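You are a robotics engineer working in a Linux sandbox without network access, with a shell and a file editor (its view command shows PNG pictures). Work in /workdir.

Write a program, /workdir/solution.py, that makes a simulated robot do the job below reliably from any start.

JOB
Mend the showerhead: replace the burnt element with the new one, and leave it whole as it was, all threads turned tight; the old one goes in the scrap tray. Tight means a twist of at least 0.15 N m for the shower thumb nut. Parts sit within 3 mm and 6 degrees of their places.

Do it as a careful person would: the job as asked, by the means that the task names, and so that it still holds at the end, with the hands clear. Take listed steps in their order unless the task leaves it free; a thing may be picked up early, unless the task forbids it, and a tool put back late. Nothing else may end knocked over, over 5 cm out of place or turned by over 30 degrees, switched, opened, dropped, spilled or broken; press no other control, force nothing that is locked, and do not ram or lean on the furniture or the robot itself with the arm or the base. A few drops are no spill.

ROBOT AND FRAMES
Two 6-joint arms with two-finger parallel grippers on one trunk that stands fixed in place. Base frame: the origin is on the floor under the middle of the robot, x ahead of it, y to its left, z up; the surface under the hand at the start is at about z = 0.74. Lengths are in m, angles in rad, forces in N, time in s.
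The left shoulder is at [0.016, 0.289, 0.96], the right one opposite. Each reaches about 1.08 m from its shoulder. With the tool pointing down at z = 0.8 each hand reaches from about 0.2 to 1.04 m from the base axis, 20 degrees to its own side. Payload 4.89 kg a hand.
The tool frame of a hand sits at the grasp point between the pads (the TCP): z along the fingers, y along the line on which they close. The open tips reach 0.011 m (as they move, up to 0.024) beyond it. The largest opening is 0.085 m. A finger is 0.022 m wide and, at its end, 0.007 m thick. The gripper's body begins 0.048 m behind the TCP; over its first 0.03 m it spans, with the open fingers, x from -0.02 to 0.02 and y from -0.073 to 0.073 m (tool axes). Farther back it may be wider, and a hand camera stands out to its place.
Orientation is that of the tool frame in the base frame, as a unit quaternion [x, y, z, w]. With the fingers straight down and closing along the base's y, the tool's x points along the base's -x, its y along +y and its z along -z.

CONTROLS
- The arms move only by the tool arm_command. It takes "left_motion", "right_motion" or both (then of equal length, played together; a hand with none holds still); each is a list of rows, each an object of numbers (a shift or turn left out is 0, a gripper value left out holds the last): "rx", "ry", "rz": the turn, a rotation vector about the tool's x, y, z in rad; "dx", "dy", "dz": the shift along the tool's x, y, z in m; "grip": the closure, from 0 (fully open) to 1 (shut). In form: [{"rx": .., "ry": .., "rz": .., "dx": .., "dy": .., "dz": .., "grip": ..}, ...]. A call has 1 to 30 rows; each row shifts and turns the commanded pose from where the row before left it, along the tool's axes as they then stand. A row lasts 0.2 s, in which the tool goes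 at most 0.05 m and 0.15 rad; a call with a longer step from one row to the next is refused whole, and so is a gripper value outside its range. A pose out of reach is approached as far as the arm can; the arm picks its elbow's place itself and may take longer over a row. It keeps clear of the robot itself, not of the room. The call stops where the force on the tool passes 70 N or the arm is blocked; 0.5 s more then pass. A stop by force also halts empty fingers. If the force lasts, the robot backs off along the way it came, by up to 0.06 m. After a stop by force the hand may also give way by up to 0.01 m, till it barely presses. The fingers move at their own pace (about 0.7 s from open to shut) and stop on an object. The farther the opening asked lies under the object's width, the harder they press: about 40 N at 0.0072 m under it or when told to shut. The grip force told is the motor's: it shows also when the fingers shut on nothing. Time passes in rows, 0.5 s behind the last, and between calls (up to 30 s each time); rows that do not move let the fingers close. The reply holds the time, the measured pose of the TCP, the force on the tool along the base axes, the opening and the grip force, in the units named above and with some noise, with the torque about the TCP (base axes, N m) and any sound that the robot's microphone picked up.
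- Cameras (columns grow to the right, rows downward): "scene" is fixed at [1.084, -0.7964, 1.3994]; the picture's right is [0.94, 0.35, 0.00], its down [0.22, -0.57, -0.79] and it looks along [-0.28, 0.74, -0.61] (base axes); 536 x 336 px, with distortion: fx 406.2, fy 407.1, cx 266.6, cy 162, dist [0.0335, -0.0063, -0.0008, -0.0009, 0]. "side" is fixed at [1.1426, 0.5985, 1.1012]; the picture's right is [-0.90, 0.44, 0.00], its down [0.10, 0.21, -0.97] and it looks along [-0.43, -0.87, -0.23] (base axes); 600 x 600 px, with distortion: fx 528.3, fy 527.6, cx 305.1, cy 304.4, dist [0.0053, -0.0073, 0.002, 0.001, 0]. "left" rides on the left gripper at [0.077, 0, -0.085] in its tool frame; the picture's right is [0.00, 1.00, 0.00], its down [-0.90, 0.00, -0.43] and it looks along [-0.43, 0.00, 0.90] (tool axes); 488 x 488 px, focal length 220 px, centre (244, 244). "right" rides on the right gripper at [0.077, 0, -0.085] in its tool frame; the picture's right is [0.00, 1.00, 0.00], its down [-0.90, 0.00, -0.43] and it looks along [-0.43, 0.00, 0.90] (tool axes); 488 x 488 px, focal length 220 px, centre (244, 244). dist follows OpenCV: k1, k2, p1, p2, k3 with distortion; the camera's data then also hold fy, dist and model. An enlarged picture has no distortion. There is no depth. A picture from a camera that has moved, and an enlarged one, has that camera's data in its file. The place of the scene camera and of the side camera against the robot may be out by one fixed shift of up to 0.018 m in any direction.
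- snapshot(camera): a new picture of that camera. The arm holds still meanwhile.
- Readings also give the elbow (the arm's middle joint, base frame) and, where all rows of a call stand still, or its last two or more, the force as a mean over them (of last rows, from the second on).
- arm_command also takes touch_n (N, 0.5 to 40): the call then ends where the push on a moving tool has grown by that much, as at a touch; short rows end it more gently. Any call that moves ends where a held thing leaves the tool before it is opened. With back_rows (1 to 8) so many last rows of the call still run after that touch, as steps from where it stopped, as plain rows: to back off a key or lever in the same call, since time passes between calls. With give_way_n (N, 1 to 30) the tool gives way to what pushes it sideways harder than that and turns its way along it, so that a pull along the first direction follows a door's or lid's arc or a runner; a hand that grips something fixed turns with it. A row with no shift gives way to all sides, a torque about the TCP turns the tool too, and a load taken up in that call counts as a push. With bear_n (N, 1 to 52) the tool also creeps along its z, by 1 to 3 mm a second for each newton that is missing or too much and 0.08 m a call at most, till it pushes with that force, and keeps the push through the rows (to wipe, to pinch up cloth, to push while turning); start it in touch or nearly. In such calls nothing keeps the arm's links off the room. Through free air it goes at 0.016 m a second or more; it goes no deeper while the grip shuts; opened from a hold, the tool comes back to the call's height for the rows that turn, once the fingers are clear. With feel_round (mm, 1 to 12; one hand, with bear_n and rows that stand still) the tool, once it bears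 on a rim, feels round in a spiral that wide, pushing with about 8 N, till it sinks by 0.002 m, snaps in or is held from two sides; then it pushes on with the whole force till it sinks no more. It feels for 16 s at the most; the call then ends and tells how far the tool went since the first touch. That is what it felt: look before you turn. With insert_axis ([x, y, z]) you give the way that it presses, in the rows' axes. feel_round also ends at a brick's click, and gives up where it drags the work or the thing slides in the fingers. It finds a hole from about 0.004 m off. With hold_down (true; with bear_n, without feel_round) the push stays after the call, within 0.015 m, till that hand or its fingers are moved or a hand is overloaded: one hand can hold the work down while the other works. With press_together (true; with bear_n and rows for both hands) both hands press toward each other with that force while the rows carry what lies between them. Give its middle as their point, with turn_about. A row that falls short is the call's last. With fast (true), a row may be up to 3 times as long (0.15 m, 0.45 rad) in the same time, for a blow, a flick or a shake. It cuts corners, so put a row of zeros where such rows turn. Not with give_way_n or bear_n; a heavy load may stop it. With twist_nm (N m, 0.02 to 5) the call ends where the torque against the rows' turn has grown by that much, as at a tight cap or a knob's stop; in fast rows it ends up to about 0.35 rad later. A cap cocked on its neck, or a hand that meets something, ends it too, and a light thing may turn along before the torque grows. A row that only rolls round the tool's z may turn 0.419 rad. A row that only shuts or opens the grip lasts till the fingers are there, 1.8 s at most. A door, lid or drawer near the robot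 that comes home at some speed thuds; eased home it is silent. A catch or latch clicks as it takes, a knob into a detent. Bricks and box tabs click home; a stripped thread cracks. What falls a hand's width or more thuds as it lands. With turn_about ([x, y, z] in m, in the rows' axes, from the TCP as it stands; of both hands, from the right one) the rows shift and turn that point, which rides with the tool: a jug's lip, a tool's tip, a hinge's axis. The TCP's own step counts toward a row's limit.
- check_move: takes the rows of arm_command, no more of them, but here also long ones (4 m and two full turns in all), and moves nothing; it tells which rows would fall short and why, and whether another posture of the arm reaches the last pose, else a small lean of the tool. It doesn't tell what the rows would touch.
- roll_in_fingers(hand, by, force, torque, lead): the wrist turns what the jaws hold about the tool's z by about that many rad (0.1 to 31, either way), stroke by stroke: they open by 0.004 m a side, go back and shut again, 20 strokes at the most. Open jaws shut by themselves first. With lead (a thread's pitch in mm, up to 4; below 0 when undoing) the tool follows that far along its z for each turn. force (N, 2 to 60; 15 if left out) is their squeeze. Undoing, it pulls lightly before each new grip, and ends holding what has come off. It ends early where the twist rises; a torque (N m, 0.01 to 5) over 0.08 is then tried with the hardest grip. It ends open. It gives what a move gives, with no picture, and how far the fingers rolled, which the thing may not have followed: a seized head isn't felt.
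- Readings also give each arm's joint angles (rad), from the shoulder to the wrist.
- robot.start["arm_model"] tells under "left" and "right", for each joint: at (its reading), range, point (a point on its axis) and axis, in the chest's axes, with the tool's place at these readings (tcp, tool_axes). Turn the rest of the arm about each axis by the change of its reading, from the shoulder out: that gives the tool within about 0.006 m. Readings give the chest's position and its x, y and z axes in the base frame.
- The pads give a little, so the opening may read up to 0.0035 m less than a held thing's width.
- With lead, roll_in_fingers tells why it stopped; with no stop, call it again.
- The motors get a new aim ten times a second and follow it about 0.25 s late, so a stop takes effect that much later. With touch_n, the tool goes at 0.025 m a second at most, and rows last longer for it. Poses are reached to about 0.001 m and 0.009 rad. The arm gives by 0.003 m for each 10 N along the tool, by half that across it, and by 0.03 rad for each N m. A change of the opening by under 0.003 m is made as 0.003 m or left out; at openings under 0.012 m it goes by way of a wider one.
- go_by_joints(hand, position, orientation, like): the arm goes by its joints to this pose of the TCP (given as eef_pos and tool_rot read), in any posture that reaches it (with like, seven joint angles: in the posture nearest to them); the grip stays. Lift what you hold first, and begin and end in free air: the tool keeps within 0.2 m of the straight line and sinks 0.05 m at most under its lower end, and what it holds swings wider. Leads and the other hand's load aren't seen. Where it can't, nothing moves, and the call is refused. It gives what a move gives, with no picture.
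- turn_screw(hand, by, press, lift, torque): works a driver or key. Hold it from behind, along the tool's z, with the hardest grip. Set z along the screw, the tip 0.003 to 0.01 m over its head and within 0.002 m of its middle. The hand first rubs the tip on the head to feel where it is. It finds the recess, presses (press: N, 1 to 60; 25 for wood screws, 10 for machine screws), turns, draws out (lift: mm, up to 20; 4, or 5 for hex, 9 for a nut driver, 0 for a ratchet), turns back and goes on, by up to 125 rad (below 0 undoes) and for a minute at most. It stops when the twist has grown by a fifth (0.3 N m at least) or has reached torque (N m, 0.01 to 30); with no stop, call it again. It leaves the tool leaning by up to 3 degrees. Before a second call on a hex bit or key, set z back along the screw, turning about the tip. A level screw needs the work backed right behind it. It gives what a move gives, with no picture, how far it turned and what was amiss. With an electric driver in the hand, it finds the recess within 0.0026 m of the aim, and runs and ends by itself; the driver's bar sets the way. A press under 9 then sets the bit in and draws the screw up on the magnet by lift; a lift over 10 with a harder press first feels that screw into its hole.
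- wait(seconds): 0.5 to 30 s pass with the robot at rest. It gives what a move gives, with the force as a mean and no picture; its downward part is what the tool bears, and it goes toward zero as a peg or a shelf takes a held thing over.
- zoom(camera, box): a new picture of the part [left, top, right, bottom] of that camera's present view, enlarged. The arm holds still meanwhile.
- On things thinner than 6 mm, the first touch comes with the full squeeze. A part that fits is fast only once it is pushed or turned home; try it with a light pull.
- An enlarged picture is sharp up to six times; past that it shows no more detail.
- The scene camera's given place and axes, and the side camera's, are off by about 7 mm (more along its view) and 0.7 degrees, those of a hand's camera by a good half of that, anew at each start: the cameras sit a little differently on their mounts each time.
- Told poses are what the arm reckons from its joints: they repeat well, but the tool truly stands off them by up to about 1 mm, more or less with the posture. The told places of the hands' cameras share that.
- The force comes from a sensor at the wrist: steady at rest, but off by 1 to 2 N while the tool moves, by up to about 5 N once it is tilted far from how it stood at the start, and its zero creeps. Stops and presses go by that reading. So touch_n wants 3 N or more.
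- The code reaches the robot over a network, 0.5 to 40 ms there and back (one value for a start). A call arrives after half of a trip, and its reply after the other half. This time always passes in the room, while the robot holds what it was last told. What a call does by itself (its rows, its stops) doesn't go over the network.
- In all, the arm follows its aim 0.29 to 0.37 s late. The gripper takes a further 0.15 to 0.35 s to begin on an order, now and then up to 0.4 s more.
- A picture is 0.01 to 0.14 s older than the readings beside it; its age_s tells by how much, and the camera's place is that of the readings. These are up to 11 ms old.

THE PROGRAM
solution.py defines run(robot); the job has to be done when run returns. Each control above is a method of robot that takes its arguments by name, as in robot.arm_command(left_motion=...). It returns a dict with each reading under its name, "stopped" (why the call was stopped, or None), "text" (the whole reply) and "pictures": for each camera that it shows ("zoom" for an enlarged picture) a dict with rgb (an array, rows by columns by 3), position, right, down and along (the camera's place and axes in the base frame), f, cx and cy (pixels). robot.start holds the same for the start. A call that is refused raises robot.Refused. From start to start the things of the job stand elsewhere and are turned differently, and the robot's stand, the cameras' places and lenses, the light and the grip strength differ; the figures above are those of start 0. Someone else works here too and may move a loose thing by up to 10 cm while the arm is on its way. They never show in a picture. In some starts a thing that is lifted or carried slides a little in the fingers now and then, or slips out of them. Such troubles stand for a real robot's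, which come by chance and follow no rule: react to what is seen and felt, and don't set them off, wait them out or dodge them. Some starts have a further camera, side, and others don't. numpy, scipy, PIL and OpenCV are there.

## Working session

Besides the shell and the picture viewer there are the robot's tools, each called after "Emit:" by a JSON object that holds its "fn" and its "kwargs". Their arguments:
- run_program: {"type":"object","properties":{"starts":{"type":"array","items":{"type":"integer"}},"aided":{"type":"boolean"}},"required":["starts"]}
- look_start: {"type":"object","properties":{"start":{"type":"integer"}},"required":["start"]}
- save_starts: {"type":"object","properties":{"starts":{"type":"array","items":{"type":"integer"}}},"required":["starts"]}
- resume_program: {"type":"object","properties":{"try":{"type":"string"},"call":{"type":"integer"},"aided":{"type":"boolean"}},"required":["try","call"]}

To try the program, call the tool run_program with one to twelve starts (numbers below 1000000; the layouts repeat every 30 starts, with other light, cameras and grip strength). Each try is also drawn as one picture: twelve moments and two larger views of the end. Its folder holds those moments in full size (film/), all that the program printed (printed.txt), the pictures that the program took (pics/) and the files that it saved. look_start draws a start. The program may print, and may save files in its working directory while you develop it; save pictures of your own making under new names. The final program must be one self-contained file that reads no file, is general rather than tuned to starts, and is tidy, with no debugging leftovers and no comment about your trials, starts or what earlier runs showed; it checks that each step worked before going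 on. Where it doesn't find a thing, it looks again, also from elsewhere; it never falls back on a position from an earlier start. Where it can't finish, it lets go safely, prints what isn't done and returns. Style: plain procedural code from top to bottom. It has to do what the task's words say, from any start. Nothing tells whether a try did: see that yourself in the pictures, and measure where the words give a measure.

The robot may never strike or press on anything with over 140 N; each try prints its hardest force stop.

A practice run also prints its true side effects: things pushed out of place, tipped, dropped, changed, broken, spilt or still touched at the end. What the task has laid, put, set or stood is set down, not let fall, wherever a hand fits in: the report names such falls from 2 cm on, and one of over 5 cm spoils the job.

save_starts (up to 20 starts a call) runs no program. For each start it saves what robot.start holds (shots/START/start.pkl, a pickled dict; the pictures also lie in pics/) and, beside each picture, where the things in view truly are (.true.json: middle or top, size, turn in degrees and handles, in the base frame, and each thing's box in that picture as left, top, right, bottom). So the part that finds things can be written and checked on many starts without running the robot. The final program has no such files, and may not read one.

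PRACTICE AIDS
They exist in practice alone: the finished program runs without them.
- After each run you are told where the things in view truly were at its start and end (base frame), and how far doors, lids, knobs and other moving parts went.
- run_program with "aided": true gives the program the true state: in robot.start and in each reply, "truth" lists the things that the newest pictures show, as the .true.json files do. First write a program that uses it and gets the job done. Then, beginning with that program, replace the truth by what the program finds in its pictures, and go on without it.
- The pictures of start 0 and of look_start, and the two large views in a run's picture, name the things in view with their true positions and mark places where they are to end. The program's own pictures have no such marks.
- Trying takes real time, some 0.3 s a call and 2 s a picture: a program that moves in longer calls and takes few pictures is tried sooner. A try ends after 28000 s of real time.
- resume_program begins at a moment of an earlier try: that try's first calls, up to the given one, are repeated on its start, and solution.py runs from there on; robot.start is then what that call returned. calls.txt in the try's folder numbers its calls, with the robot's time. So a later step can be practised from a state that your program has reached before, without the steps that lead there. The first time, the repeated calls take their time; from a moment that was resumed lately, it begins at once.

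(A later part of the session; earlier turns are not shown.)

```bash
cd /workdir; cat src/a_head.py src/b_see.py src/c_top.py
```

```text
"""Mend the showerhead: take it apart, swap the element, build it up again, scrap the old one.

From the bottom, the rod in the body carries: element, heating chamber, water spreader, spray
rose, sealing washer and thumb nut.  The right hand does the repair; it presses on the nut while
turning it, which keeps the body from turning along.  The left hand takes the burnt element to
the scrap tray if that is too far for the right one.  Lengths are in m and angles in rad.
"""
import cv2
import numpy as np
from scipy.optimize import least_squares
from scipy.spatial.transform import Rotation


class Trouble(Exception):
    """A step went wrong; it may be tried again."""


# ---------------------------------------------------------------- the kit and the robot

def ring(radius, z, count=60, x=0.0, lobes=0.0):
    """Points and tangents of a level circle; lobes is the depth of twelve grip flutes."""
    a = np.arange(count) * 2 * np.pi / count
    r, slope = radius + lobes * np.cos(12 * a), -12 * lobes * np.sin(12 * a)
    c, s = np.cos(a), np.sin(a)
    tangents = np.c_[slope * c - r * s, slope * s + r * c, 0 * a]
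    return np.c_[x + r * c, r * s, z + 0 * a, tangents / np.linalg.norm(tangents, axis=1, keepdims=True)]


def rectangle(half_x, half_y, z):
    """Points and tangents of a level rectangle."""
    rows = []
    for side in (-1, 1):
        rows += [(x, side * half_y, z, 1, 0, 0) for x in np.arange(0.0006 - half_x, half_x, 0.0008)]
        rows += [(side * half_x, y, z, 0, 1, 0) for y in np.arange(0.0006 - half_y, half_y, 0.0008)]
    return np.array(rows)


# A shape stands on its origin, its foot.  seat: the height of that over the board when fitted.
# width: its size between the pads.  tips: how far over its foot the finger tips take it.
# play: how far it may tilt and still slide down the rod.  drop: how far it slides by itself.
# rings: edges that look the same however it is turned.  keys: edges that repeat every `period`.
# solid: cylinders (radius, bottom, top) that hide what is behind them.
ELEMENT = dict(
    radius=0.023, height=0.033, seat=0.030, width=0.023, tips=0.016, play=0.05, period=np.pi,
    rings=np.r_[ring(0.009, 0.033), ring(0.0040, 0.033, 30)],
    keys=np.r_[rectangle(0.022, 0.0075, 0.005), ring(0.0034, 0.005, 24, 0.017), ring(0.0034, 0.005, 24, -0.017)],
    solid=[(0.012, 0.005, 0.029), (0.009, 0.029, 0.033)])
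SHAPES = {
    'new element': ELEMENT,
    'burnt element': ELEMENT,
    'chamber': dict(
        radius=0.0285, height=0.040, seat=0.030, width=0.057, tips=0.024, play=0.06,
        rings=np.r_[ring(0.0281, 0.040, 90), ring(0.0285, 0.0, 90), ring(0.004, 0.040, 30)],
        solid=[(0.0285, 0.0, 0.040)]),
    'spreader': dict(
        radius=0.024, height=0.008, seat=0.070, width=0.047, tips=0.0015, play=0.1,
        rings=np.r_[ring(0.024, 0.008, 90), ring(0.024, 0.0, 90), ring(0.0041, 0.008, 30)],
        solid=[(0.024, 0.0, 0.008)]),
    'rose': dict(
        radius=0.058, height=0.064, seat=0.034, width=0.028, tips=0.0525, play=0.04,
        solid=[(0.058, 0.0, 0.012), (0.052, 0.012, 0.03), (0.048, 0.03, 0.051), (0.014, 0.051, 0.064)]),
    'washer': dict(
        radius=0.0115, height=0.005, seat=0.098, width=0.023, tips=0.001, play=0.25, drop=0.011,
        rings=np.r_[ring(0.0115, 0.005), ring(0.0115, 0.0), ring(0.0042, 0.005, 30)],
        solid=[(0.0115, 0.0, 0.005)]),
    'nut': dict(
        radius=0.015, height=0.016, seat=0.103, width=0.030, tips=0.002, play=0.11, period=np.pi / 6,
        rings=np.r_[ring(0.0138, 0.0147), ring(0.0142, 0.0013)],
        keys=np.r_[ring(0.0138, 0.0147, 144, lobes=0.0006), ring(0.0142, 0.0013, 144, lobes=0.0006)],
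        solid=[(0.0137, 0.001, 0.0146)]),
    'body': dict(
        radius=0.058, height=0.1087, seat=0.0, period=np.pi,
        rings=np.r_[ring(0.0582, 0.040, 120), ring(0.0542, 0.040, 120), ring(0.002, 0.1087, 24)],
        keys=np.r_[ring(0.0018, 0.041, 16, 0.017), ring(0.0018, 0.041, 16, -0.017)],
        solid=[]),
}
COVERS = ['chamber', 'spreader', 'rose', 'washer', 'nut']          # what sits over the element
HOLE_RINGS = ((0.021, 16), (0.028, 24), (0.035, 24), (0.042, 32))  # the rose's spray holes
HOLES = np.concatenate([ring(r, 0.051, n)[:, :3] for r, n in HOLE_RINGS])
TRAY_SIZE, TRAY_FLOOR, TRAY_RIM = (0.09, 0.11), 0.004, 0.022
THREAD, LEAD = 0.005, 0.001 / (2 * np.pi)     # the length of the nut's thread, and its advance per rad
TIGHT = 0.26                                  # N m, with a margin over the 0.15 that is asked
PUSH = 9.0                                    # N on the nut; its friction keeps the body from turning
BOARD_LEVEL = 0.748                           # roughly; it is measured by touch

BASES = {'left': np.array([0.06, 0.42]), 'right': np.array([0.06, -0.42])}
RESTS = {'left': [0.5, 0.45, 1.12, 0.0, 0.0], 'right': [0.5, -0.45, 1.12, 0.0, 0.0]}
REACH = 0.875                                 # from an arm's base, with the tool pointing down
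SIDEWAYS = -np.pi / 2                         # the working yaw; it keeps the camera off the leaflet
SWING = 2.8                                   # how far the wrist rolls either way from its middle
GIVE = 0.0005                                 # how far the aim must sink for each newton of push
LOOKOUTS = ((0.76, -0.15), (0.76, -0.4), (0.7, 0.0))     # from where the right camera sees the board
UP = np.array([0.0, 0.0, 1.0])

# How far a fit may stray from its first guess: three shifts and three turns.
STANDING = np.array([0.02, 0.02, 1e-5, 1e-5, 1e-5, 0.3])
IN_HAND = np.array([0.005, 0.005, 0.003, 0.1, 0.1, 0.3])
LOOSELY = np.array([0.02, 0.02, 0.004, 0.02, 0.02, 0.3])


def spin(yaw):
    return Rotation.from_euler('z', yaw).as_matrix()


def yaw_of(axes):
    return np.arctan2(axes[1, 0], axes[0, 0])


def wrapped(angle, period):
    return (angle + period / 2) % period - period / 2


def span_from(hand, place):
    return np.linalg.norm(place[..., :2] - BASES[hand], axis=-1)


def tip_reach(gap):
    """How far the finger tips stand beyond the TCP at this opening."""
    return np.sqrt(0.057 ** 2 - (gap / 2 - 0.005) ** 2) - 0.0325


# ---------------------------------------------------------------- measuring in a picture

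def make_view(picture, fix, blockers=()):
    """A picture with its camera's corrected place; blockers tell which points lie in the hand."""
    axes = np.stack([picture[k] for k in ('right', 'down', 'along')], 1)
    return dict(picture=picture, rgb=picture['rgb'].astype(np.float32), blockers=list(blockers),
                eye=picture['position'] + axes @ fix[:3], axes=axes @ Rotation.from_rotvec(fix[3:]).as_matrix(),
                f=picture['f'], centre=np.array([picture['cx'], picture['cy']]))


def project(view, points):
    local = (points - view['eye']) @ view['axes']
    return local[..., :2] / np.maximum(local[..., 2:], 1e-3) * view['f'] + view['centre']


def sample(image, pixels):
    """The image at a two-dimensional array of pixel places; zero outside it."""
    return cv2.remap(image, pixels.astype(np.float32), None, cv2.INTER_LINEAR)


def solid_blocker(name, foot, axes, margin):
    def inside(points):
        local = (points - foot) @ axes
        r, z = np.hypot(local[..., 0], local[..., 1]), local[..., 2]
        hit = np.zeros(r.shape, bool)
        for radius, bottom, top in SHAPES[name]['solid']:
            hit |= (r < radius + margin) & (z > bottom - margin) & (z < top + margin)
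        return hit
    return inside


def finger_blocker(tcp, tool, gap):
    def inside(points):
        x, y, z = np.moveaxis(np.abs((points - tcp) @ tool + [0, 0, 1]), -1, 0)
        outer = gap / 2 + np.where(z < 1.008, 0.04, 0.011)
        return (x < 0.014) & (y > gap / 2 - 0.001) & (y < outer) & (z < 1.001 + tip_reach(gap))
    return inside


def visible_edges(view, name, edges, foot, axes):
    """Those edges of a shape that the camera can see, with their normals in the picture."""
    points = edges[:, :3] @ axes.T + foot
    pixels = project(view, points)
    tangents = project(view, points + 0.0002 * edges[:, 3:] @ axes.T) - pixels
    normals = tangents[:, ::-1] * [1, -1] / np.linalg.norm(tangents, axis=1, keepdims=True)
    sight = points[:, None] + (view['eye'] - points)[:, None] * np.linspace(0.006, 0.8, 70)[:, None]
    seen = ((pixels > 5) & (pixels < np.array(view['rgb'].shape[1::-1]) - 6)).all(1)
    for inside in view['blockers'] + [solid_blocker(name, foot, axes, -0.0003)]:
        seen &= ~inside(sight).any(1)
    return edges[seen, :3], normals[seen]


def edge_strength(view, pixels, normals):
    """How steeply the picture changes across and along these normals at these pixel places."""
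    if 'slopes' not in view:
        image = cv2.GaussianBlur(np.log(view['rgb'] + 30), (0, 0), 1.8)
        gy, gx = np.gradient(image, axis=(0, 1))
        view['slopes'] = np.stack([(gx * gx).mean(2), (gx * gy).mean(2), (gy * gy).mean(2)], -1)
    xx, xy, yy = np.moveaxis(sample(view['slopes'], pixels), -1, 0)
    nx, ny = normals[..., 0], normals[..., 1]
    across = np.maximum(xx * nx * nx + 2 * xy * nx * ny + yy * ny * ny, 0)
    return np.sqrt(across), np.sqrt(np.maximum(xx + yy - across, 0))


def edge_score(view, pixels, normals):
    """For each row of pixel places, how well the picture has edges there with these normals."""
    across, along = edge_strength(view, pixels, normals)
    return ((across - 1.5 * along) / (np.hypot(across, along) + 0.02)).mean(-1)


def moved(foot, axes, change):
    return foot + change[:3], Rotation.from_rotvec(change[3:]).as_matrix() @ axes


def robust(misses):
    """Misses in pixels, with the large ones softened, weighted like a dozen independent ones."""
    return np.sign(misses) * np.sqrt(np.log1p((misses / 0.8) ** 2) * 12 / max(len(misses), 12))


def refine(view, name, edges, foot, axes, slack):
    """Pull a shape onto the nearest edges.  Gives its pose and the share of its edges that were met."""
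    image = cv2.GaussianBlur(np.log(view['rgb'] + 30), (0, 0), 0.9)
    change = np.zeros(6)
    for width in (4.0, 3.0, 2.0):
        pose = moved(foot, axes, change)
        points, normals = visible_edges(view, name, edges, *pose)
        if len(points) < 20:
            return foot, axes, 0.0
        pixels = project(view, points @ pose[1].T + pose[0])
        steps = np.arange(-2 * width, 2 * width + 0.1, 0.25)
        line = sample(image, pixels[:, None] + normals[:, None] * steps[:, None])
        slope = np.linalg.norm(line[:, 4:] - line[:, :-4], axis=2)
        peak = np.where((slope[:, 1:-1] >= slope[:, :-2]) & (slope[:, 1:-1] >= slope[:, 2:]), slope[:, 1:-1], 0)
        best = (np.sqrt(peak) * np.exp(-(steps[3:-3] / width) ** 2 / 2)).argmax(1)
        target = pixels + normals * steps[3:-3][best, None]
        strong = peak[np.arange(len(best)), best] > 0.025

        def misses(change):
            place, turn = moved(foot, axes, change)
            return ((project(view, points @ turn.T + place) - target) * normals).sum(1)

        change = least_squares(lambda x: np.r_[robust(misses(x)[strong]), x / slack], change,
                               x_scale=slack, max_nfev=12).x
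    across, along = edge_strength(view, target[None], normals)
    near = np.abs(misses(change)) < 0.0004 * view['f'] / np.linalg.norm(foot - view['eye'])
    return (*moved(foot, axes, change), np.mean(strong & near & (across > 2.5 * along)))


def best_turn(view, name, foot, axes):
    """The turn about its own axis at which a shape's keys meet the picture best, with its score."""
    shape, found = SHAPES[name], [(-1.0, 0.0)]
    for yaw in np.arange(-shape['period'] / 2, shape['period'] / 2, 0.035):
        turn = axes @ spin(yaw)
        points, normals = visible_edges(view, name, shape['keys'], foot, turn)
        if len(points) >= 12:
            found.append((edge_score(view, project(view, points @ turn.T + foot)[None], normals)[0], yaw))
    score, yaw = max(found)
    return axes @ spin(yaw), score


def best_shifts(view, name, edges, foot, axes, span, count):
    """The level shifts of up to span at which these edges meet the picture best."""
    points, normals = visible_edges(view, name, edges, foot, axes)
    if len(points) < 20:
        return []
    steps = np.arange(-span, span, max(2 * np.linalg.norm(foot - view['eye']) / view['f'], span / 45))
    shifts = np.stack(np.meshgrid(steps, steps, [0.0]), -1).reshape(-1, 3)
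    score = edge_score(view, project(view, points @ axes.T + foot + shifts[:, None]), normals)
    grid = score.reshape(len(steps), -1).astype(np.float32)
    peaks = np.flatnonzero(grid == cv2.dilate(grid, np.ones((5, 5))))
    return shifts[peaks[np.argsort(-score[peaks])[:count]]]


def fit_outline(view, name, foot, axes, span, slack):
    """Pose of a shape near the given one, and the share of its edges that the picture confirms."""
    shape, found = SHAPES[name], [(foot, axes, 0.0)]
    for shift in best_shifts(view, name, shape['rings'], foot, axes, span, 3):
        place, turn, share = refine(view, name, shape['rings'], foot + shift, axes, slack)
        if 'keys' in shape:
            turn = best_turn(view, name, place, turn)[0]
            edges = shape['keys'] if name == 'nut' else np.r_[shape['rings'], shape['keys']]
            place, turn, share = refine(view, name, edges, place, turn, slack)
        found.append((place, turn, share))
    return max(found, key=lambda fit: fit[2])


def dark_dots(view):
    grey = cv2.GaussianBlur(view['rgb'].mean(2), (0, 0), 0.7)
    ground = cv2.morphologyEx(grey, cv2.MORPH_CLOSE, cv2.getStructuringElement(cv2.MORPH_ELLIPSE, (17, 17)))
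    dark = 1 - grey / (ground + 1)
    _, _, boxes, middles = cv2.connectedComponentsWithStats(((dark > 0.25) & (ground > 40)).astype(np.uint8))
    w, h, area = boxes[:, 2:].T
    return middles[(area >= 6) & (area <= 170) & (np.maximum(w, h) < 1.8 * np.minimum(w, h)) & (area > 0.6 * w * h)]


def fit_rose(view, name, foot, axes, span, slack):
    """Pose of the rose from its spray holes, the share of them found, and the pairs (hole, pixel)."""
    dots = dark_dots(view)
    if len(dots) < 20:
        return foot, axes, 0.0, None
    steps = np.arange(-span, span, 0.0008)
    shifts = np.stack(np.meshgrid(steps, steps), -1).reshape(-1, 2)
    eye = (view['eye'] - foot) @ axes - HOLES[0, 2] * UP
    rays = np.c_[(dots - view['centre']) / view['f'], np.ones(len(dots))] @ view['axes'].T @ axes
    best = (-1.0, None)
    for lift in np.unique((np.arange(-3, 3.1, 0.5) * slack[2]).round(3)):
        flat = eye[:2] + rays[:, :2] * (lift - eye[2]) / rays[:, 2:]
        middles = shifts + (eye[:2] - shifts) * lift / eye[2]
        radii = np.linalg.norm(flat - middles[:, None], axis=2)
        off = np.abs(radii[..., None] - [r for r, _ in HOLE_RINGS]).min(2)
        votes = np.exp(-(off / 0.0007) ** 2).sum(1)
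        if votes.max() > best[0]:
            best = (votes.max(), foot + axes @ np.r_[middles[votes.argmax()], lift])

    def pairs(place, turn, within):
        gaps = np.linalg.norm(project(view, HOLES @ turn.T + place)[:, None] - dots, axis=2)
        near = gaps.min(1) < within * view['f'] / np.linalg.norm(place - view['eye'])
        return HOLES[near], dots[gaps.argmin(1)[near]], near.sum() - 0.02 * gaps.min(1)[near].sum()

    foot = best[1]
    axes = max((axes @ spin(yaw) for yaw in np.arange(-np.pi / 8, np.pi / 8, 0.015)),
               key=lambda turn: pairs(foot, turn, 0.0015)[2])
    change = np.zeros(6)
    for within in (0.0025, 0.0015, 0.0006):
        holes, pixels, _ = pairs(*moved(foot, axes, change), within)

        def misses(change):
            place, turn = moved(foot, axes, change)
            return np.r_[3 * robust((project(view, holes @ turn.T + place) - pixels).ravel()), change / slack]

        change = least_squares(misses, change, x_scale=slack).x
    return (*moved(foot, axes, change), len(holes) / len(HOLES), (holes, pixels))


def camera_fix(sightings, foot, axes):
    """The hand camera's error on its mount, from pictures of the resting rose at several wrist angles."""
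    def misses(x):
        turn, place = spin(x[8]) @ axes, foot + [x[6], x[7], 0]
        off = [(project(make_view(picture, x[:6]), holes @ turn.T + place) - pixels).ravel()
               for picture, holes, pixels in sightings]
        return np.concatenate(off + [x[:3] / 0.008, x[3:6] / 0.012])

    result = least_squares(misses, np.zeros(9), x_scale=1e-3)
    return result.x[:6], foot + [*result.x[6:8], 0], np.sqrt(np.mean(result.fun ** 2))


# ---------------------------------------------------------------- the board, seen from above

CELL = 0.002
GRID = np.stack(np.meshgrid(np.arange(0.5, 1.1, CELL), np.arange(-0.8, 0.5, CELL), indexing='ij'), -1)


def disc(radius):
    return cv2.getStructuringElement(cv2.MORPH_ELLIPSE, (2 * round(radius / CELL) + 1,) * 2)


def patches(mask, least):
    """The connected parts of a mask that cover at least that area, the largest first."""
    count, labels, boxes, _ = cv2.connectedComponentsWithStats(mask.astype(np.uint8), connectivity=4)
    order = sorted(range(1, count), key=lambda k: -boxes[k, 4])
    return [labels == k for k in order if boxes[k, 4] * CELL ** 2 >= least]


def top_view(view, level):
    """The picture laid onto a level: its colours, and what of it the fingers leave in sight."""
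    pixels = project(view, np.dstack([GRID, np.full(GRID.shape[:2], level)]))
    shade = np.log(sample(cv2.GaussianBlur(view['rgb'], (0, 0), 0.7), pixels) + 12)
    return shade, ((pixels > 3) & (pixels < view['centre'] * [1.98, 1.15])).all(2)


def read_board(view, level):
    """Masks of the bare wood and of the things that lie on it."""
    shade, seen = top_view(view, level)
    tint = shade - shade.mean(2, keepdims=True)
    wood = np.median(tint[seen & (tint[..., 0] - tint[..., 2] > 0.2)], 0)
    gx, gy = np.gradient(cv2.GaussianBlur(shade, (0, 0), 0.8), axis=(0, 1))
    edges = np.sqrt((gx ** 2 + gy ** 2).mean(2))
    plain = seen & (np.linalg.norm(tint - wood, axis=2) < 0.6 * np.linalg.norm(wood)) & (edges < 0.06)
    plain = cv2.morphologyEx(plain.astype(np.uint8), cv2.MORPH_OPEN, disc(0.004))
    pieces = patches(plain, 0.003)
    if not pieces:
        raise Trouble('the repair board is not in view')
    board = cv2.fillConvexPoly(0 * plain, cv2.convexHull(cv2.findNonZero(pieces[0].astype(np.uint8))), 1)
    things = cv2.morphologyEx(board & ~np.any(pieces, 0), cv2.MORPH_OPEN, disc(0.008))
    return (board > 0) & (things == 0), things > 0


def read_tray(view, level):
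    """The middle of the red scrap tray, or None."""
    shade, seen = top_view(view, level + TRAY_RIM)
    red = seen & (shade[..., 0] - shade[..., 1] - 2 * np.maximum(shade[..., 1] - shade[..., 2], 0) > 0.3)
    for patch in patches(cv2.morphologyEx(red.astype(np.uint8), cv2.MORPH_CLOSE, disc(0.004)), 0.003):
        outline = cv2.convexHull(GRID[patch].astype(np.float32))
        middle, size, _ = cv2.minAreaRect(outline)
        if np.abs(np.sort(size) - TRAY_SIZE).max() < 0.015 and cv2.contourArea(outline) > 0.88 * np.prod(size):
            return np.r_[middle, level]
    return None
```

```bash
cd /workdir; cat src/d_move.py src/e_find.py
```

```text
# ---------------------------------------------------------------- moving
# An aim is x, y, z, yaw and lean of a TCP; with no lean its fingers point straight down.

def call(job, control, **arguments):
    try:
        job['now'].update(getattr(job['robot'], control)(**arguments))
    except job['robot'].Refused as refusal:
        raise Trouble(f'{control} was refused: {refusal}')
    return job['now']


def tool_axes(aim):
    return spin(aim[3]) @ np.diag([-1.0, 1.0, -1.0]) @ Rotation.from_euler('y', aim[4]).as_matrix()


def pose(job, hand):
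    now = job['now']
    return np.array(now[hand + '_eef_pos']), Rotation.from_quat(now[hand + '_tool_rot']).as_matrix()


def gap_of(job, hand):
    return job['now'][hand + '_finger_gap']


def middle_yaw(job, hand):
    """The yaw at which the wrist is in the middle of its range."""
    return job['now'][hand + '_joint angles'][0]


def measured_aim(job, hand):
    tcp, tool = pose(job, hand)
    middle = middle_yaw(job, hand)
    return np.r_[tcp, middle + wrapped(yaw_of(-tool) - middle, 2 * np.pi), np.arcsin(tool[2, 0])]


def shifted(aim, x=0.0, y=0.0, z=0.0, yaw=0.0):
    return aim + [x, y, z, yaw, 0.0]


def plan_rows(start, legs, step, roll):
    """Rows along legs, each an aim or a finger opening, and the aim after each row."""
    rows, aims = [], [start]
    for leg in legs:
        if np.isscalar(leg):
            rows.append({'grip': float(np.clip(1 - leg / 0.085, 0, 1))})
            aims.append(aims[-1])
            continue
        way = leg - aims[-1]
        turn_step = roll if leg[4] == aims[-1][4] == 0 and np.linalg.norm(way[:3]) < 0.0015 else 0.14
        count = int(np.ceil(max(np.linalg.norm(way[:3]) / step, np.linalg.norm(way[3:]) / turn_step, 1)))
        for aim in np.linspace(aims[-1], leg, count + 1)[1:]:
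            tool = tool_axes(aims[-1])
            row = np.r_[tool.T @ (aim - aims[-1])[:3], Rotation.from_matrix(tool.T @ tool_axes(aim)).as_rotvec()]
            rows.append(dict(zip(('dx', 'dy', 'dz', 'rx', 'ry', 'rz'), row.round(7).tolist())))
            aims.append(aim)
    return rows, aims


def check_hold(job, hand):
    held = job['held']
    if not held or held['hand'] != hand:
        return
    slack = gap_of(job, hand) - SHAPES[held['name']]['width']
    if not -0.010 < slack < 0.002 or 'left the tool' in (job['now']['stopped'] or ''):
        job['held'] = None
        raise Trouble(f"the {held['name']} is not between the fingers")


def move(job, hand, *legs, step=0.04, roll=0.4, **guard):
    """Go along the legs.  With a guard (touch_n or twist_nm), tells whether that ended the move."""
    rows, aims = plan_rows(job['aim'][hand], legs, step, roll)
    for first in range(0, len(rows), 30):
        stopped = call(job, 'arm_command', **{hand + '_motion': rows[first:first + 30]}, **guard)['stopped']
        path = aims[first:first + 31]
        job['aim'][hand] = path[-1]
        if stopped:
            here = measured_aim(job, hand)
            line = np.linspace(path[:-1], path[1:], 50).reshape(-1, 5)
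            job['aim'][hand] = line[np.linalg.norm((line - here) * [1, 1, 1, 0.1, 0.1], axis=1).argmin()]
            job['aim'][hand][2] = here[2]
        check_hold(job, hand)
        if stopped and not guard:
            raise Trouble(f'the {hand} hand was {stopped}')
        if stopped:
            return True
    return False


def settle(job, hand, aim):
    """Make a short move that ends exactly at the aim, whatever went before."""
    call(job, 'go_by_joints', hand=hand, position=aim[:3].tolist(), like=job['now'][hand + '_joint angles'],
         orientation=Rotation.from_matrix(tool_axes(aim)).as_quat().tolist())
    job['aim'][hand] = aim
    check_hold(job, hand)


def lower(job, hand, z, step=0.003):
    """Go down to z, or to where a touch is felt twice.  Gives the height reached."""
    goal, touch = np.r_[job['aim'][hand][:2], z, job['aim'][hand][3:]], np.inf
    while move(job, hand, goal, step=step, touch_n=5) and pose(job, hand)[0][2] < touch - 0.0007:
        touch = pose(job, hand)[0][2]
    return pose(job, hand)[0][2]


def push_of(job, hand):
    return job['now'][hand + '_contact_force'][2]


def press(job, force):
    """Let the right hand bear down with that force on what it grips."""
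    for _ in range(4):
        missing = force - (push_of(job, 'right') - job['held']['idle_push'])
        if abs(missing) < 2:
            return
        move(job, 'right', shifted(job['aim']['right'], z=-GIVE * min(missing, 10)), step=0.003)


def clear_height(job):
    """The TCP height at which the fingers, or what they hold, pass over the showerhead."""
    held = job['held']
    return job['level'] + (max(0.124 + np.linalg.norm(held['foot']), 0.155) if held else 0.155)


def rise(job, hand, step=0.04):
    aim = job['aim'][hand]
    if aim[2] < clear_height(job) - 0.001:
        move(job, hand, shifted(aim, z=clear_height(job) - aim[2]), step=step)


def rest(job, hand):
    """Take the hand up and back over the leaflet, out of the way."""
    home = np.array(RESTS[hand])
    if not np.allclose(job['aim'][hand], home):
        rise(job, hand)
        x, y = job['aim'][hand][:2]
        move(job, hand, np.r_[min(x, 0.68), y, home[2:]], home)


def travel(job, hand, place, yaw=SIDEWAYS, z=None, lean=0.0):
    """Bring the TCP over a place, at the clear height or at z, by a way that is free."""
    rest(job, 'left' if hand == 'right' else 'right')
    rise(job, hand)
    goal = np.r_[place[:2], z or clear_height(job), yaw, lean]
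    if job['aim'][hand][0] < 0.6:
        move(job, hand, np.r_[0.68, goal[1], RESTS[hand][2:]], goal)
    elif np.abs(goal - job['aim'][hand]).max() > 0.01:
        move(job, hand, goal)
    settle(job, hand, goal)


# ---------------------------------------------------------------- finding things

def picture_view(job, hand, picture):
    """The view of a hand's camera, whose place is reckoned from the TCP so that the two agree."""
    tcp, tool = pose(job, hand)
    picture = dict(picture, position=tcp + tool @ job['cameras'][hand]['eye'])
    return make_view(picture, job['fix'][hand], [finger_blocker(tcp, tool, gap_of(job, hand))])


def look_round(job, hand):
    return picture_view(job, hand, call(job, 'snapshot', camera=hand)['pictures'][hand])


def look_at(job, hand, point, radius):
    """An enlarged view of what lies within radius of a point."""
    tcp, tool = pose(job, hand)
    camera = job['cameras'][hand]
    local = ((point - tcp) @ tool - camera['eye']) @ camera['axes']
    size = 2 * camera['centre']
    half = np.clip(camera['f'] * radius / local[2], size[0] / 12, size[0] / 2)
    middle = np.clip(camera['centre'] + camera['f'] * local[:2] / local[2], half, size - half)
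    box = np.r_[middle - half, middle + half].round().astype(int).tolist()
    return picture_view(job, hand, call(job, 'zoom', camera=hand, box=box)['pictures']['zoom'])


def colour_fits(view, name, foot, axes):
    """Tell apart parts on the board that have like outlines, by the colour of their tops."""
    top = ring(0.0068, SHAPES[name]['height'], 24)[:, :3] @ axes.T + foot
    red, green, _ = np.median(sample(view['rgb'], project(view, top)[None])[0], 0)
    bright = green > 1.3 * np.median(view['rgb'][..., 1])
    return {'washer': red > 1.6 * green, 'new element': bright, 'burnt element': not bright}.get(name, True)


def measure(job, hand, name, foot, axes, span, slack):
    """Look at a part that is within span of the given pose.  Gives its foot and axes, or None."""
    shape = SHAPES[name]
    view = look_at(job, hand, foot + axes[:, 2] * shape['height'] / 2, 1.25 * shape['radius'] + span + 0.006)
    foot, axes, share = (fit_rose if name == 'rose' else fit_outline)(view, name, foot, axes, span, slack)[:3]
    on_board = foot[2] < job['level'] + 0.01
    return (foot, axes) if share > 0.45 and (not on_board or colour_fits(view, name, foot, axes)) else None


def survey(job, lookout=LOOKOUTS[0]):
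    """Look down on the whole board.  Gives the view and the mask of the things on it."""
    travel(job, 'right', lookout, yaw=0.0, z=job['level'] + 0.41)
    view = look_round(job, 'right')
    job['bare'], things = read_board(view, job['level'])
    tray = read_tray(view, job['level'])
    if tray is not None:
        job['tray'] = tray
    return view, things


def outline_on_board(view, name, foot, level):
    """Mask of the board that a standing part covers or hides."""
    shape, mask = SHAPES[name], np.zeros(GRID.shape[:2], bool)
    for radius, bottom, top in shape['solid'] + [(shape['radius'], 0.0, 0.04 if name == 'body' else 0.005)]:
        for z in foot[2] + np.linspace(bottom, top, 4):
            scale = (view['eye'][2] - level) / (view['eye'][2] - z)
            middle = view['eye'][:2] + (foot[:2] - view['eye'][:2]) * scale
            mask |= np.linalg.norm(GRID - middle, axis=2) < radius * scale + 0.007
    return mask


def candidates(job, name, lookout):
    """Places of the things on the board that could be this part, the likeliest first."""
    view, things = survey(job, lookout)
    others = {n: foot for n, foot in job['places'].items() if n != name}
    if name == 'body':
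        others = {n: foot for n, foot in others.items() if n not in job['fitted']}
    known = np.zeros_like(things)
    for other, foot in others.items():
        known |= outline_on_board(view, other, foot, job['level'])
    if job['tray'] is not None:
        known |= np.linalg.norm(GRID - job['tray'][:2], axis=2) < 0.075
    near_known = cv2.dilate(known.astype(np.uint8), disc(0.004)) > 0
    shape, found = SHAPES[name], []
    for patch in patches(cv2.morphologyEx((things & ~known).astype(np.uint8), cv2.MORPH_OPEN, disc(0.006)), 0.0003):
        middle = np.r_[GRID[patch].mean(0), job['level']]
        middle += (view['eye'] - middle) * [1, 1, 0] * shape['height'] / 2 / (view['eye'][2] - job['level'])
        misfit = abs(np.log(np.sqrt(patch.sum() / np.pi) * CELL / (shape['radius'] + 0.006)))
        if misfit < 0.7:
            found.append((misfit + near_known[patch].any(), middle))
    return [middle for _, middle in sorted(found, key=lambda pair: pair[0])[:3]]


def search(job, name, inspect):
    """Inspect the last known place of a thing, then likely places seen from several viewpoints."""
    if name in job['places']:
        found = inspect(job['places'][name], 0.012)
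        if found:
            return found
    for lookout in LOOKOUTS:
        for place in candidates(job, name, lookout):
            found = inspect(place, 0.035)
            if found:
                return found
    raise Trouble(f'the {name} was not found')


def hover(job, hand, place):
    """Bring the hand over a place, or as near to that as it reaches."""
    nearer = min(REACH / span_from(hand, place), 1.0)
    travel(job, hand, BASES[hand] + (place[:2] - BASES[hand]) * nearer)


def seat_of(job, name):
    return job['places']['body'] + UP * SHAPES[name]['seat']


def measure_body(job, place, span):
    """Find the rod by the rose's holes or by the body's rim.  Gives the body's foot and axes, or None."""
    for mark in ('rose', 'body') if 'rose' in job['fitted'] else ('body', 'rose'):
        foot = np.r_[place[:2], job['level'] + SHAPES[mark]['seat']]
        found = measure(job, 'right', mark, foot, np.eye(3), span, STANDING if job['calibrated'] else LOOSELY)
        if found:
            job['places']['body'] = np.r_[found[0][:2], job['level']]
            job['places'].update({name: seat_of(job, name) for name in job['fitted']})
            return job['places']['body'], found[1]
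    return None


def find_body(job):
    def inspect(place, span):
        hover(job, 'right', place)
        return measure_body(job, place, span)
    return search(job, 'body', inspect)


def find_loose(job, hand, name):
    """Find a part that stands on the board.  Gives its foot and axes."""
    def inspect(place, span):
        hover(job, hand, place)
        return measure(job, hand, name, np.r_[place[:2], job['level']], np.eye(3), span, STANDING)
    foot, axes = search(job, name, inspect)
    job['places'][name] = foot
    return foot, axes


def find_on_rod(job, name):
    """Gives the foot and axes of a part if it sits on its seat as the topmost one, else None."""
    find_body(job)
    found = measure(job, 'right', name, seat_of(job, name), np.eye(3), 0.004, STANDING)
    job['fitted'] = [other for other in job['fitted'] if other != name]
    if found:
        job['fitted'].append(name)
        job['places'][name] = found[0]
    return found


def find_tray(job):
    for lookout in LOOKOUTS[::-1]:
        if job['tray'] is None:
            survey(job, lookout)
    if job['tray'] is None:
        raise Trouble('the scrap tray was not found')


def free_spot(job, name):
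    """A place on the board for this part that leaves room for those still to come off the rod."""
    survey(job)
    bare = job['bare'].copy()
    from_rod = np.linalg.norm(GRID - job['places']['body'][:2], axis=2)
    hull = cv2.convexHull(cv2.findNonZero(bare.astype(np.uint8)))
    board = cv2.fillConvexPoly(np.zeros(bare.shape, np.uint8), hull, 1)
    from_edge = cv2.distanceTransform(board, cv2.DIST_L2, 5) * CELL
    for part in sorted(set(job['fitted'] + [name]), key=lambda part: (-SHAPES[part]['radius'], part)):
        radius = max(SHAPES[part]['radius'], SHAPES[part]['width'] / 2 + 0.012)
        from_things = cv2.distanceTransform((bare | (board == 0)).astype(np.uint8), cv2.DIST_L2, 5) * CELL
        room = np.min([from_things - radius, 2 * (from_edge - radius), from_rod - 0.085 - radius], 0)
        hands = BASES if part == 'burnt element' else ['right']
        usable = np.all([span_from(hand, GRID) < REACH - 0.02 for hand in hands], 0)
        stretch = np.maximum(span_from('right', GRID) - (REACH - 0.09), 0)
        merit = np.where(usable, np.minimum(room, 0.045) - 0.03 * from_rod - 0.2 * stretch, -1)
        best = np.unravel_index(merit.argmax(), merit.shape)
        if part == name and room[best] > 0.005:
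            return np.r_[GRID[best], job['level']]
        bare &= np.linalg.norm(GRID - GRID[best], axis=2) > radius
    raise Trouble(f'there is no room on the board for the {name}')
```

```bash
cd /workdir; cat src/f_hand.py src/g_steps.py; cat dev/wrap.py dev/build.sh
```

```text
# ---------------------------------------------------------------- handling a part

def opening_for(name):
    return SHAPES[name]['width'] + 0.018


def stance_for(job, hand, name, foot, axes):
    """The yaw and lean with which to take a part: along its axis, or leaning out if it is far away."""
    middle, tilt = middle_yaw(job, hand), np.arccos(min(axes[2, 2], 1.0))
    if tilt > 0.08:
        heading = wrapped(np.arctan2(axes[1, 2], axes[0, 2]) - middle, 2 * np.pi)
        return middle + np.clip(heading, 0.1 - SWING, SWING - 0.1), tilt
    if span_from(hand, foot) > REACH:
        return middle + 0.15 - SWING, np.clip((span_from(hand, foot) - REACH) / 0.2 + 0.1, 0.25, 0.7)
    if 'element' not in name:
        return SIDEWAYS, 0.0
    shown = [yaw_of(axes) + k * np.pi / 6 for k in range(-12, 13) if k % 6 in (0, 1, 5)]   # its plate stays in sight
    return min((yaw for yaw in shown if abs(yaw - middle) < SWING),
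               key=lambda yaw: abs(abs(yaw) - 1.9) + 0.3 * (yaw > 0) + abs(wrapped(yaw - yaw_of(axes), np.pi))), 0.0


def grasp(job, hand, name, foot, axes, home, stance=None):
    """Close the fingers on a part.  home is where to put it if things go wrong; None is on the spot."""
    shape = SHAPES[name]
    yaw, lean = stance or stance_for(job, hand, name, foot, axes)
    tool = tool_axes([0, 0, 0, yaw, lean])
    skew = tool[:, 0] @ axes[:, 2]
    tips = foot + axes[:, 2] * (shape['tips'] + 0.011 * abs(skew)) + 0.02 * skew * tool[:, 0] * [1, 1, 0]
    tcp = tips - tool[:, 2] * tip_reach(shape['width'])
    move(job, hand, opening_for(name))
    travel(job, hand, tcp, yaw, max(clear_height(job), tcp[2] + 0.02), lean)
    over = tcp[2] + shape['height'] - shape['tips'] + 0.002 + 0.03 * abs(lean)
    move(job, hand, shifted(job['aim'][hand], z=min(over - job['aim'][hand][2], 0)))
    if lower(job, hand, tcp[2], step=0.005) > tcp[2] + 0.002:
        raise Trouble(f'the fingers met something on their way to the {name}')
    idle = dict(idle_push=push_of(job, hand), idle_twist=job['now'][hand + '_moment'][2])
    move(job, hand, 0.0)
    job['held'] = dict(idle, hand=hand, name=name, home=home, lean=np.arcsin(skew).round(1),
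                       foot=(foot - pose(job, hand)[0]) @ tool * [1, 0, 1], axes=tool.T @ axes)
    check_hold(job, hand)


def held_pose(job):
    """Foot and axes of the held part, by where it is thought to sit in the fingers."""
    held = job['held']
    tcp, tool = pose(job, held['hand'])
    return tcp + tool @ held['foot'], tool @ held['axes']


def tcp_for(job, foot, yaw, lean=0.0):
    """Where the TCP must be for the held part's foot to come to that place."""
    return foot - tool_axes([0, 0, 0, yaw, lean]) @ job['held']['foot']


def measure_held(job):
    """See how the part sits in the fingers.  Gives how far that is from what was thought."""
    held = job['held']
    if held['name'] == 'washer':               # the grip squeezes it out of shape
        return 0.0
    before, axes = held_pose(job)
    found = measure(job, held['hand'], held['name'], before, axes, 0.01, IN_HAND)
    if not found:
        raise Trouble(f"the {held['name']} is not seen in the fingers as it was taken")
    tcp, tool = pose(job, held['hand'])
    held['foot'], held['axes'] = (found[0] - tcp) @ tool, tool.T @ found[1]
    return np.linalg.norm(found[0] - before)


def release(job, hand):
    name, job['held'] = job['held']['name'], None
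    move(job, hand, opening_for(name))
    rise(job, hand)


def set_down(job, spot, yaw=SIDEWAYS):
    """Stand the held part on a spot."""
    hand, name, lean = job['held']['hand'], job['held']['name'], job['held']['lean']
    tcp = tcp_for(job, spot, yaw, lean)
    travel(job, hand, tcp, yaw, lean=lean)
    move(job, hand, shifted(job['aim'][hand], z=tcp[2] + 0.018 - job['aim'][hand][2]))
    lower(job, hand, tcp[2] - 0.008)
    job['places'][name] = np.r_[held_pose(job)[0][:2], spot[2]]
    release(job, hand)


def look_past_held(job, hand, place):
    """Carry the part to where the camera is over a place and sees it beside the part."""
    travel(job, hand, place - [0.0, 0.052 + SHAPES[job['held']['name']]['radius'], 0.0])


def put_back(job):
    """After a trouble: set down what is held, open the fingers and lift both hands clear."""
    for _ in range(2):
        try:
            if job['held'] and job['held']['home'] is not None:
                home, job['held']['home'] = job['held']['home'], None
                set_down(job, home)
            if job['held']:
                move(job, job['held']['hand'], measured_aim(job, job['held']['hand']))
                release(job, job['held']['hand'])
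            for hand in BASES:
                if gap_of(job, hand) < 0.03:
                    move(job, hand, 0.045)
                rise(job, hand)
            return
        except Trouble as trouble:
            print('while letting go:', trouble)


# ---------------------------------------------------------------- the nut on its thread

def ease(job):
    """The aim at which the right hand stays where it is and presses no more."""
    aim = job['aim']['right']
    return np.r_[aim[:2], pose(job, 'right')[0][2], aim[3:]]


def grip_nut(job, foot_z, yaw):
    """Take hold of the nut, whose foot is at that height on the rod, with the wrist at that yaw."""
    foot = np.r_[job['places']['body'][:2], foot_z]
    if not job['held']:
        grasp(job, 'right', 'nut', foot, np.eye(3), None, (yaw, 0.0))
        return
    held, job['held'] = job['held'], None
    move(job, 'right', ease(job), 0.039, np.r_[ease(job)[:3], yaw, 0.0])
    job['aim']['right'] = ease(job)
    move(job, 'right', np.r_[ease(job)[:2], foot_z + held['foot'][2], yaw, 0.0], 0.0)
    job['held'] = held
    check_hold(job, 'right')


def turn_nut(job, angle, force, **manner):
    """Bear on the gripped nut and turn it along its thread; a positive angle undoes it."""
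    press(job, force)
    return move(job, 'right', shifted(job['aim']['right'], z=angle * LEAD, yaw=angle), **manner)


def on_thread(job):
    """Pull lightly at the gripped nut.  Tells whether the weight of the showerhead comes with it."""
    eased = ease(job)
    move(job, 'right', shifted(eased, z=0.0035), step=0.003)
    caught = job['held']['idle_push'] - push_of(job, 'right') > 2.7
    if caught:
        move(job, 'right', eased, step=0.002)
    return caught


def undo_nut(job):
    """Unscrew the nut, stroke by stroke, until it comes free; only loosening it takes a push."""
    yaw, rise_by = middle_yaw(job, 'right') - SWING, 2 * SWING * LEAD
    grip_nut(job, seat_of(job, 'nut')[2], yaw)
    turn_nut(job, 0.6, PUSH, roll=0.06)
    turn_nut(job, 2 * SWING - 0.6, 0)
    for count in range(1, 10):
        if count * rise_by > THREAD and not on_thread(job):
            return
        grip_nut(job, seat_of(job, 'nut')[2] + min(count * rise_by, THREAD), yaw)
        turn_nut(job, 2 * SWING, 0)
    raise Trouble('the nut does not come off')


def start_nut(job):
    """Give the nut, which rests on the rod's tip, its first turn.  Tells whether the thread has taken it."""
    home, job['held']['home'] = job['held']['home'], None
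    turn_nut(job, -2 * SWING, PUSH / 2, roll=0.2, twist_nm=0.1)
    if not on_thread(job):
        job['held']['home'] = home
    return job['held']['home'] is None


def tighten_nut(job):
    """Run the nut down to its seat, then tighten it while pressing so that the body stays put."""
    find_body(job)
    seat, yaw = seat_of(job, 'nut')[2], middle_yaw(job, 'right') + SWING
    for count in range(1, 9):
        grip_nut(job, seat + max(THREAD - count * 2 * SWING * LEAD, 0.0), yaw)
        if turn_nut(job, -2 * SWING, PUSH, roll=0.1, twist_nm=0.08):
            break
    else:
        raise Trouble('the nut does not run down the thread')
    if job['aim']['right'][3] < yaw - 2 * SWING + 0.9:
        grip_nut(job, seat, yaw)
    for _ in range(22):
        turn_nut(job, -0.04, PUSH, roll=0.021)
        if held_pose(job)[0][2] < seat - 0.01:
            raise Trouble('the fingers slide down the nut')
        if job['now']['right_moment'][2] - job['held']['idle_twist'] > TIGHT:
            press(job, 0)
            release(job, 'right')
            return
    raise Trouble('the nut does not get tight')


# ---------------------------------------------------------------- the steps

def draw_near(job):
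    """Lift the showerhead a little toward the robot, by its nut, if it stands too far away to be worked on."""
    foot = find_body(job)[0]
    too_far = span_from('right', foot) - REACH
    if too_far > 0:
        way = np.r_[BASES['right'] - foot[:2], 0] / span_from('right', foot) * (too_far + 0.012)
        grasp(job, 'right', 'nut', seat_of(job, 'nut'), np.eye(3), None)
        gripping = job['aim']['right']
        move(job, 'right', shifted(gripping, z=0.008), shifted(gripping, *way[:2], z=0.008), step=0.005)
        lower(job, 'right', gripping[2] - 0.002, step=0.002)
        release(job, 'right')
        job['places']['body'] = foot + way
        if span_from('right', find_body(job)[0]) > REACH:
            raise Trouble('the showerhead is out of reach')


def feel_nut(job):
    """The height of the nut's top, felt with the shut fingers."""
    top = seat_of(job, 'nut')[2] + SHAPES['nut']['height'] + tip_reach(0.0)
    move(job, 'right', 0.0)
    travel(job, 'right', job['places']['body'], z=top + 0.02)
    touch = lower(job, 'right', top - 0.015, step=0.002)
    if touch < top - 0.012:
        raise Trouble('the fingers did not meet the nut')
    move(job, 'right', shifted(job['aim']['right'], z=0.012), 0.085)
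    return touch - tip_reach(0.0)


def calibrate(job):
    """Measure the board's level by touch, then the right camera's place by the rose's holes."""
    draw_near(job)
    job['level'] = feel_nut(job) - SHAPES['nut']['seat'] - SHAPES['nut']['height']
    foot = np.r_[job['places']['body'][:2], job['level'] + SHAPES['rose']['seat']]
    axes, sightings = np.eye(3), []
    for shift, yaw, height in ((0, -2.4, 0.155), (0, 0.8, 0.155), (0.08, SIDEWAYS, 0.21), (0, SIDEWAYS, 0.155)):
        travel(job, 'right', foot - [shift / 4, shift, 0], yaw, job['level'] + height)
        view = look_at(job, 'right', foot + HOLES[0, 2] * UP, 0.062)
        _, turn, share, pairs = fit_rose(view, 'rose', foot, axes, 0.02, LOOSELY)
        if share < 0.45:
            raise Trouble("the rose's holes are not seen")
        axes = spin(yaw_of(turn))
        sightings.append((view['picture'], *pairs))
    fix, foot, miss = camera_fix(sightings, foot, axes)
    if miss > 1.2:
        raise Trouble('the views of the rose do not agree')
    job['fix']['right'], job['calibrated'] = fix, True
    job['places']['body'] = np.r_[foot[:2], job['level']]


def lift(job):
    """Raise the part just taken; from now on its old place tells nothing."""
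    hand, name = job['held']['hand'], job['held']['name']
    job['places'].pop(name, None)
    job['fitted'] = [other for other in job['fitted'] if other != name]
    rise(job, hand, step=0.015)


def within_reach(job, name):
    """Find a loose part and see to it that it stands on the board in the right hand's reach."""
    for _ in range(3):
        foot, axes = find_loose(job, 'right', name)
        if span_from('right', foot) <= REACH:
            return foot, axes
        stance = stance_for(job, 'right', name, foot, axes)
        grasp(job, 'right', name, foot, axes, free_spot(job, name), stance)
        lift(job)
        set_down(job, job['held']['home'])
    raise Trouble(f'the {name} stays out of reach')


def take_off(job, name):
    """Take the topmost part off the rod and stand it on the board, or in the tray if it is scrap."""
    spot = free_spot(job, name)
    found = find_on_rod(job, name)
    if found:
        if name == 'nut':
            undo_nut(job)
            job['held']['home'] = spot
        else:
            grasp(job, 'right', name, *found, spot)
        lift(job)
        if name == 'burnt element' and span_from('right', job['tray']) < REACH:
            lay_in_tray(job)
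            return
        set_down(job, spot)
    find_loose(job, 'right', name)


def lower_onto_rod(job, name, nudge):
    """Thread the held part onto the rod.  Tells whether it went down to its seat; the nut only to the tip."""
    held = job['held']
    look_past_held(job, 'right', job['places']['body'])
    measure_held(job)
    body = measure_body(job, job['places']['body'], 0.012)
    if not body:
        raise Trouble('the showerhead is not where it was')
    yaw = middle_yaw(job, 'right') + SWING if name == 'nut' else SIDEWAYS
    for _ in range(3):
        if name == 'new element':
            turn = yaw_of(body[1]) - yaw_of(held_pose(job)[1])
            yaw = SIDEWAYS + wrapped(job['aim']['right'][3] + turn - SIDEWAYS, np.pi)
        travel(job, 'right', tcp_for(job, body[0], yaw) + spin(yaw) @ [nudge, 0, 0], yaw)
        if measure_held(job) < 0.0008:
            break
    if held_pose(job)[1][2, 2] < np.cos(SHAPES[name]['play']):
        raise Trouble(f'the {name} has tilted in the fingers')
    shape = SHAPES[name]
    seat = seat_of(job, name)[2] + THREAD * (name == 'nut')
    landing = seat + max(held['foot'][2], tip_reach(shape['width']))
    return lower(job, 'right', seat + held['foot'][2] - 0.004) < landing + shape.get('drop', 0.002)


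def put_on(job, name):
    """Take a part from the board and fit it on the rod."""
    if name in COVERS and name not in job['places'] and find_on_rod(job, name):
        return
    foot, axes = within_reach(job, name)
    grasp(job, 'right', name, foot, axes, foot)
    lift(job)
    if not any(lower_onto_rod(job, name, nudge) and (name != 'nut' or start_nut(job)) for nudge in (0, 0.0015, -0.0015)):
        raise Trouble(f'the {name} does not go onto the rod')
    release(job, 'right')
    if name != 'nut' and not find_on_rod(job, name):
        raise Trouble(f'the {name} is not seen on its seat')


def lay_in_tray(job):
    hand = job['held']['hand']
    look_past_held(job, hand, job['tray'])
    tray = read_tray(look_round(job, hand), job['level'])
    if tray is None or span_from(hand, tray) > REACH + 0.01:
        raise Trouble('the scrap tray is not where it was')
    job['tray'] = tray
    set_down(job, tray + UP * TRAY_FLOOR)


def scrap(job):
    """See that the burnt element is in the tray; if it is not, the left hand takes it there."""
    name = 'burnt element'
    if np.linalg.norm(job['places'][name] - job['tray']) > 0.04:
        foot, axes = find_loose(job, 'left', name)
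        travel(job, 'left', foot, -SIDEWAYS)
        again = measure(job, 'left', name, foot, axes, 0.02, STANDING)
        if not again:
            raise Trouble(f'the {name} is not where it was')
        foot = (foot + again[0]) / 2
        grasp(job, 'left', name, foot, axes, foot)
        lift(job)
        lay_in_tray(job)


def check_whole(job):
    if not find_on_rod(job, 'nut') or abs(feel_nut(job) - seat_of(job, 'nut')[2] - SHAPES['nut']['height']) > 0.0015:
        raise Trouble('the nut does not stand as high as it did')


def begin(robot):
    job = dict(robot=robot, now=dict(robot.start), level=BOARD_LEVEL, calibrated=False, held=None, tray=None,
               places={}, fitted=['burnt element'] + COVERS, aim={}, cameras={}, fix={})
    for hand in BASES:
        tcp, tool = pose(job, hand)
        view = make_view(robot.start['pictures'][hand], np.zeros(6))
        job['cameras'][hand] = dict(view, eye=(view['eye'] - tcp) @ tool, axes=tool.T @ view['axes'])
        job['aim'][hand], job['fix'][hand] = measured_aim(job, hand), np.zeros(6)
    return job


def attempt(job, step, *arguments):
    """Try a step a few times.  Tells whether it was done."""
    for _ in range(4):
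        try:
            step(job, *arguments)
            return True
        except Trouble as trouble:
            print('trouble:', trouble)
            put_back(job)
    return False


def run(robot):
    job = begin(robot)
    steps = [('measure the showerhead', calibrate), ('find the scrap tray', find_tray)]
    steps += [(f'take off the {name}', take_off, name) for name in job['fitted'][::-1]]
    steps += [(f'fit the {name}', put_on, name) for name in ['new element'] + COVERS]
    steps += [('tighten the nut', tighten_nut), ('check that it is whole', check_whole),
              ('scrap the burnt element', scrap)]
    while steps and attempt(job, *steps[0][1:]):
        print('done:', steps.pop(0)[0])
    for hand in BASES:
        attempt(job, rest, hand)
    if steps:
        print('not done:', '; '.join(step[0] for step in steps))


# ================= development logging (not part of the final program)
import pickle as _pickle, time as _time, io as _io
from PIL import Image as _Image
np.set_printoptions(precision=1, suppress=True, linewidth=200)
_LOG, _FITS, _TRUE, _J = [], [], {}, {}
_NAMES = {'body': 'showerhead body', 'new element': 'new element', 'burnt element': 'burnt element', 'chamber': 'heating chamber',
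          'spreader': 'water spreader', 'rose': 'spray rose', 'washer': 'red sealing washer', 'nut': 'shower thumb nut'}
def _say(*a):
    _LOG.append('%6.1f ' % _J['job']['now']['time_s'] + ' '.join(str(x) for x in a))
_call, _run, _begin, _print = call, run, begin, print
def print(*a):
    _say('##', *a)
    if not str(a[0]).startswith('done'): _print('[%.0f]' % _J['job']['now']['time_s'], *a)
def begin(robot):
    _J['job'] = _begin(robot); return _J['job']
def call(job, control, **a):
    job['now'].pop('truth', None)
    r = _call(job, control, **a); _J['n'] = _J.get('n', 0) + 1
    if control in ('zoom', 'snapshot'):
        _TRUE.clear()
        for t in r.get('truth') or []: _TRUE[t['name']] = t
        pic = r['pictures']['zoom' if control == 'zoom' else a['camera']]
        _FITS.append(dict(n=_J['n'], control=control, pic={k: v for k, v in picture_view(job, a['camera'], pic)['picture'].items() if k != 'rgb'}, truth=dict(_TRUE), hand=a['camera'],
                          fix=job['fix'][a['camera']], pose=pose(job, a['camera']), gap=gap_of(job, a['camera']), level=job['level'], fits=[]))
    else:
        h = a.get('hand') or ('left' if 'left_motion' in a else 'right')
        extra = [l for l in r['text'].split('\n') if l and not l.startswith(('left_', 'right_', 'chest', 'time_s', 'right joints', 'left joints'))]
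        m = measured_aim(job, h)
        _say('c%d' % _J['n'], control[:3], len(a.get(h + '_motion', [])), *[k for k in a if k in ('touch_n', 'twist_nm')], h[0], m[:3] * 1e3, np.degrees(m[3:]), 'F', np.array(r[h + '_contact_force']),
             'Mz', r[h + '_moment'][2], 'gap', r[h + '_finger_gap'], 'f', r[h + '_finger_force'], *[e[:170] for e in extra])
    return r
def _fit(f):
    def g(view, name, foot, axes, span, slack, *a):
        t0 = _time.process_time(); r = f(view, name, foot, axes, span, slack, *a)
        t = _TRUE.get(_NAMES.get(name)); e = ''
        if t and name != 'body': e = 'err %s yaw %.0f tilt %s' % ((r[0] - np.r_[t['centre'][:2], t['foot_top_z'][0]]) * 1e3, t['yaw'], t.get('tilt'))
        _FITS[-1]['fits'].append(dict(name=name, guess=(foot, axes), span=span, slack=slack, result=r[:3]))
        _say('c%d   fit' % _J['n'], name, 'q %.2f' % r[2], r[0] * 1e3, 'moved', (r[0] - foot) * 1e3, 'yaw %.1f tilt %.1f' % (np.degrees(yaw_of(r[1])), np.degrees(np.arccos(min(1, r[1][2, 2])))), e, 't %.1f' % (_time.process_time() - t0))
        return r
    return g
fit_outline, fit_rose = _fit(fit_outline), _fit(fit_rose)
_camera_fix = camera_fix
def camera_fix(*a):
    r = _camera_fix(*a); _say('   fix', r[0] * 1e3, r[1] * 1e3, 'rms %.2f' % r[2], 'level %.4f' % _J['job']['level']); return r
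def run(robot):
    try:
        _run(robot)
    finally:
        open('log.txt', 'w').write('\n'.join(_LOG) + '\n'); _pickle.dump(_FITS, open('fits.pkl', 'wb'))
        _print('end at', _J['job']['now']['time_s'], 'calls', _J.get('n'))
#!/bin/bash
# build.sh [dev] [extra.py]: src/*.py (+ logging wrapper) -> solution.py
cd /workdir; cat src/*.py > solution.py
if [ "$1" = dev ]; then cat dev/wrap.py >> solution.py; shift; for f in "$@"; do cat $f >> solution.py; done; fi
python3 -m py_compile solution.py && wc -l solution.py
```

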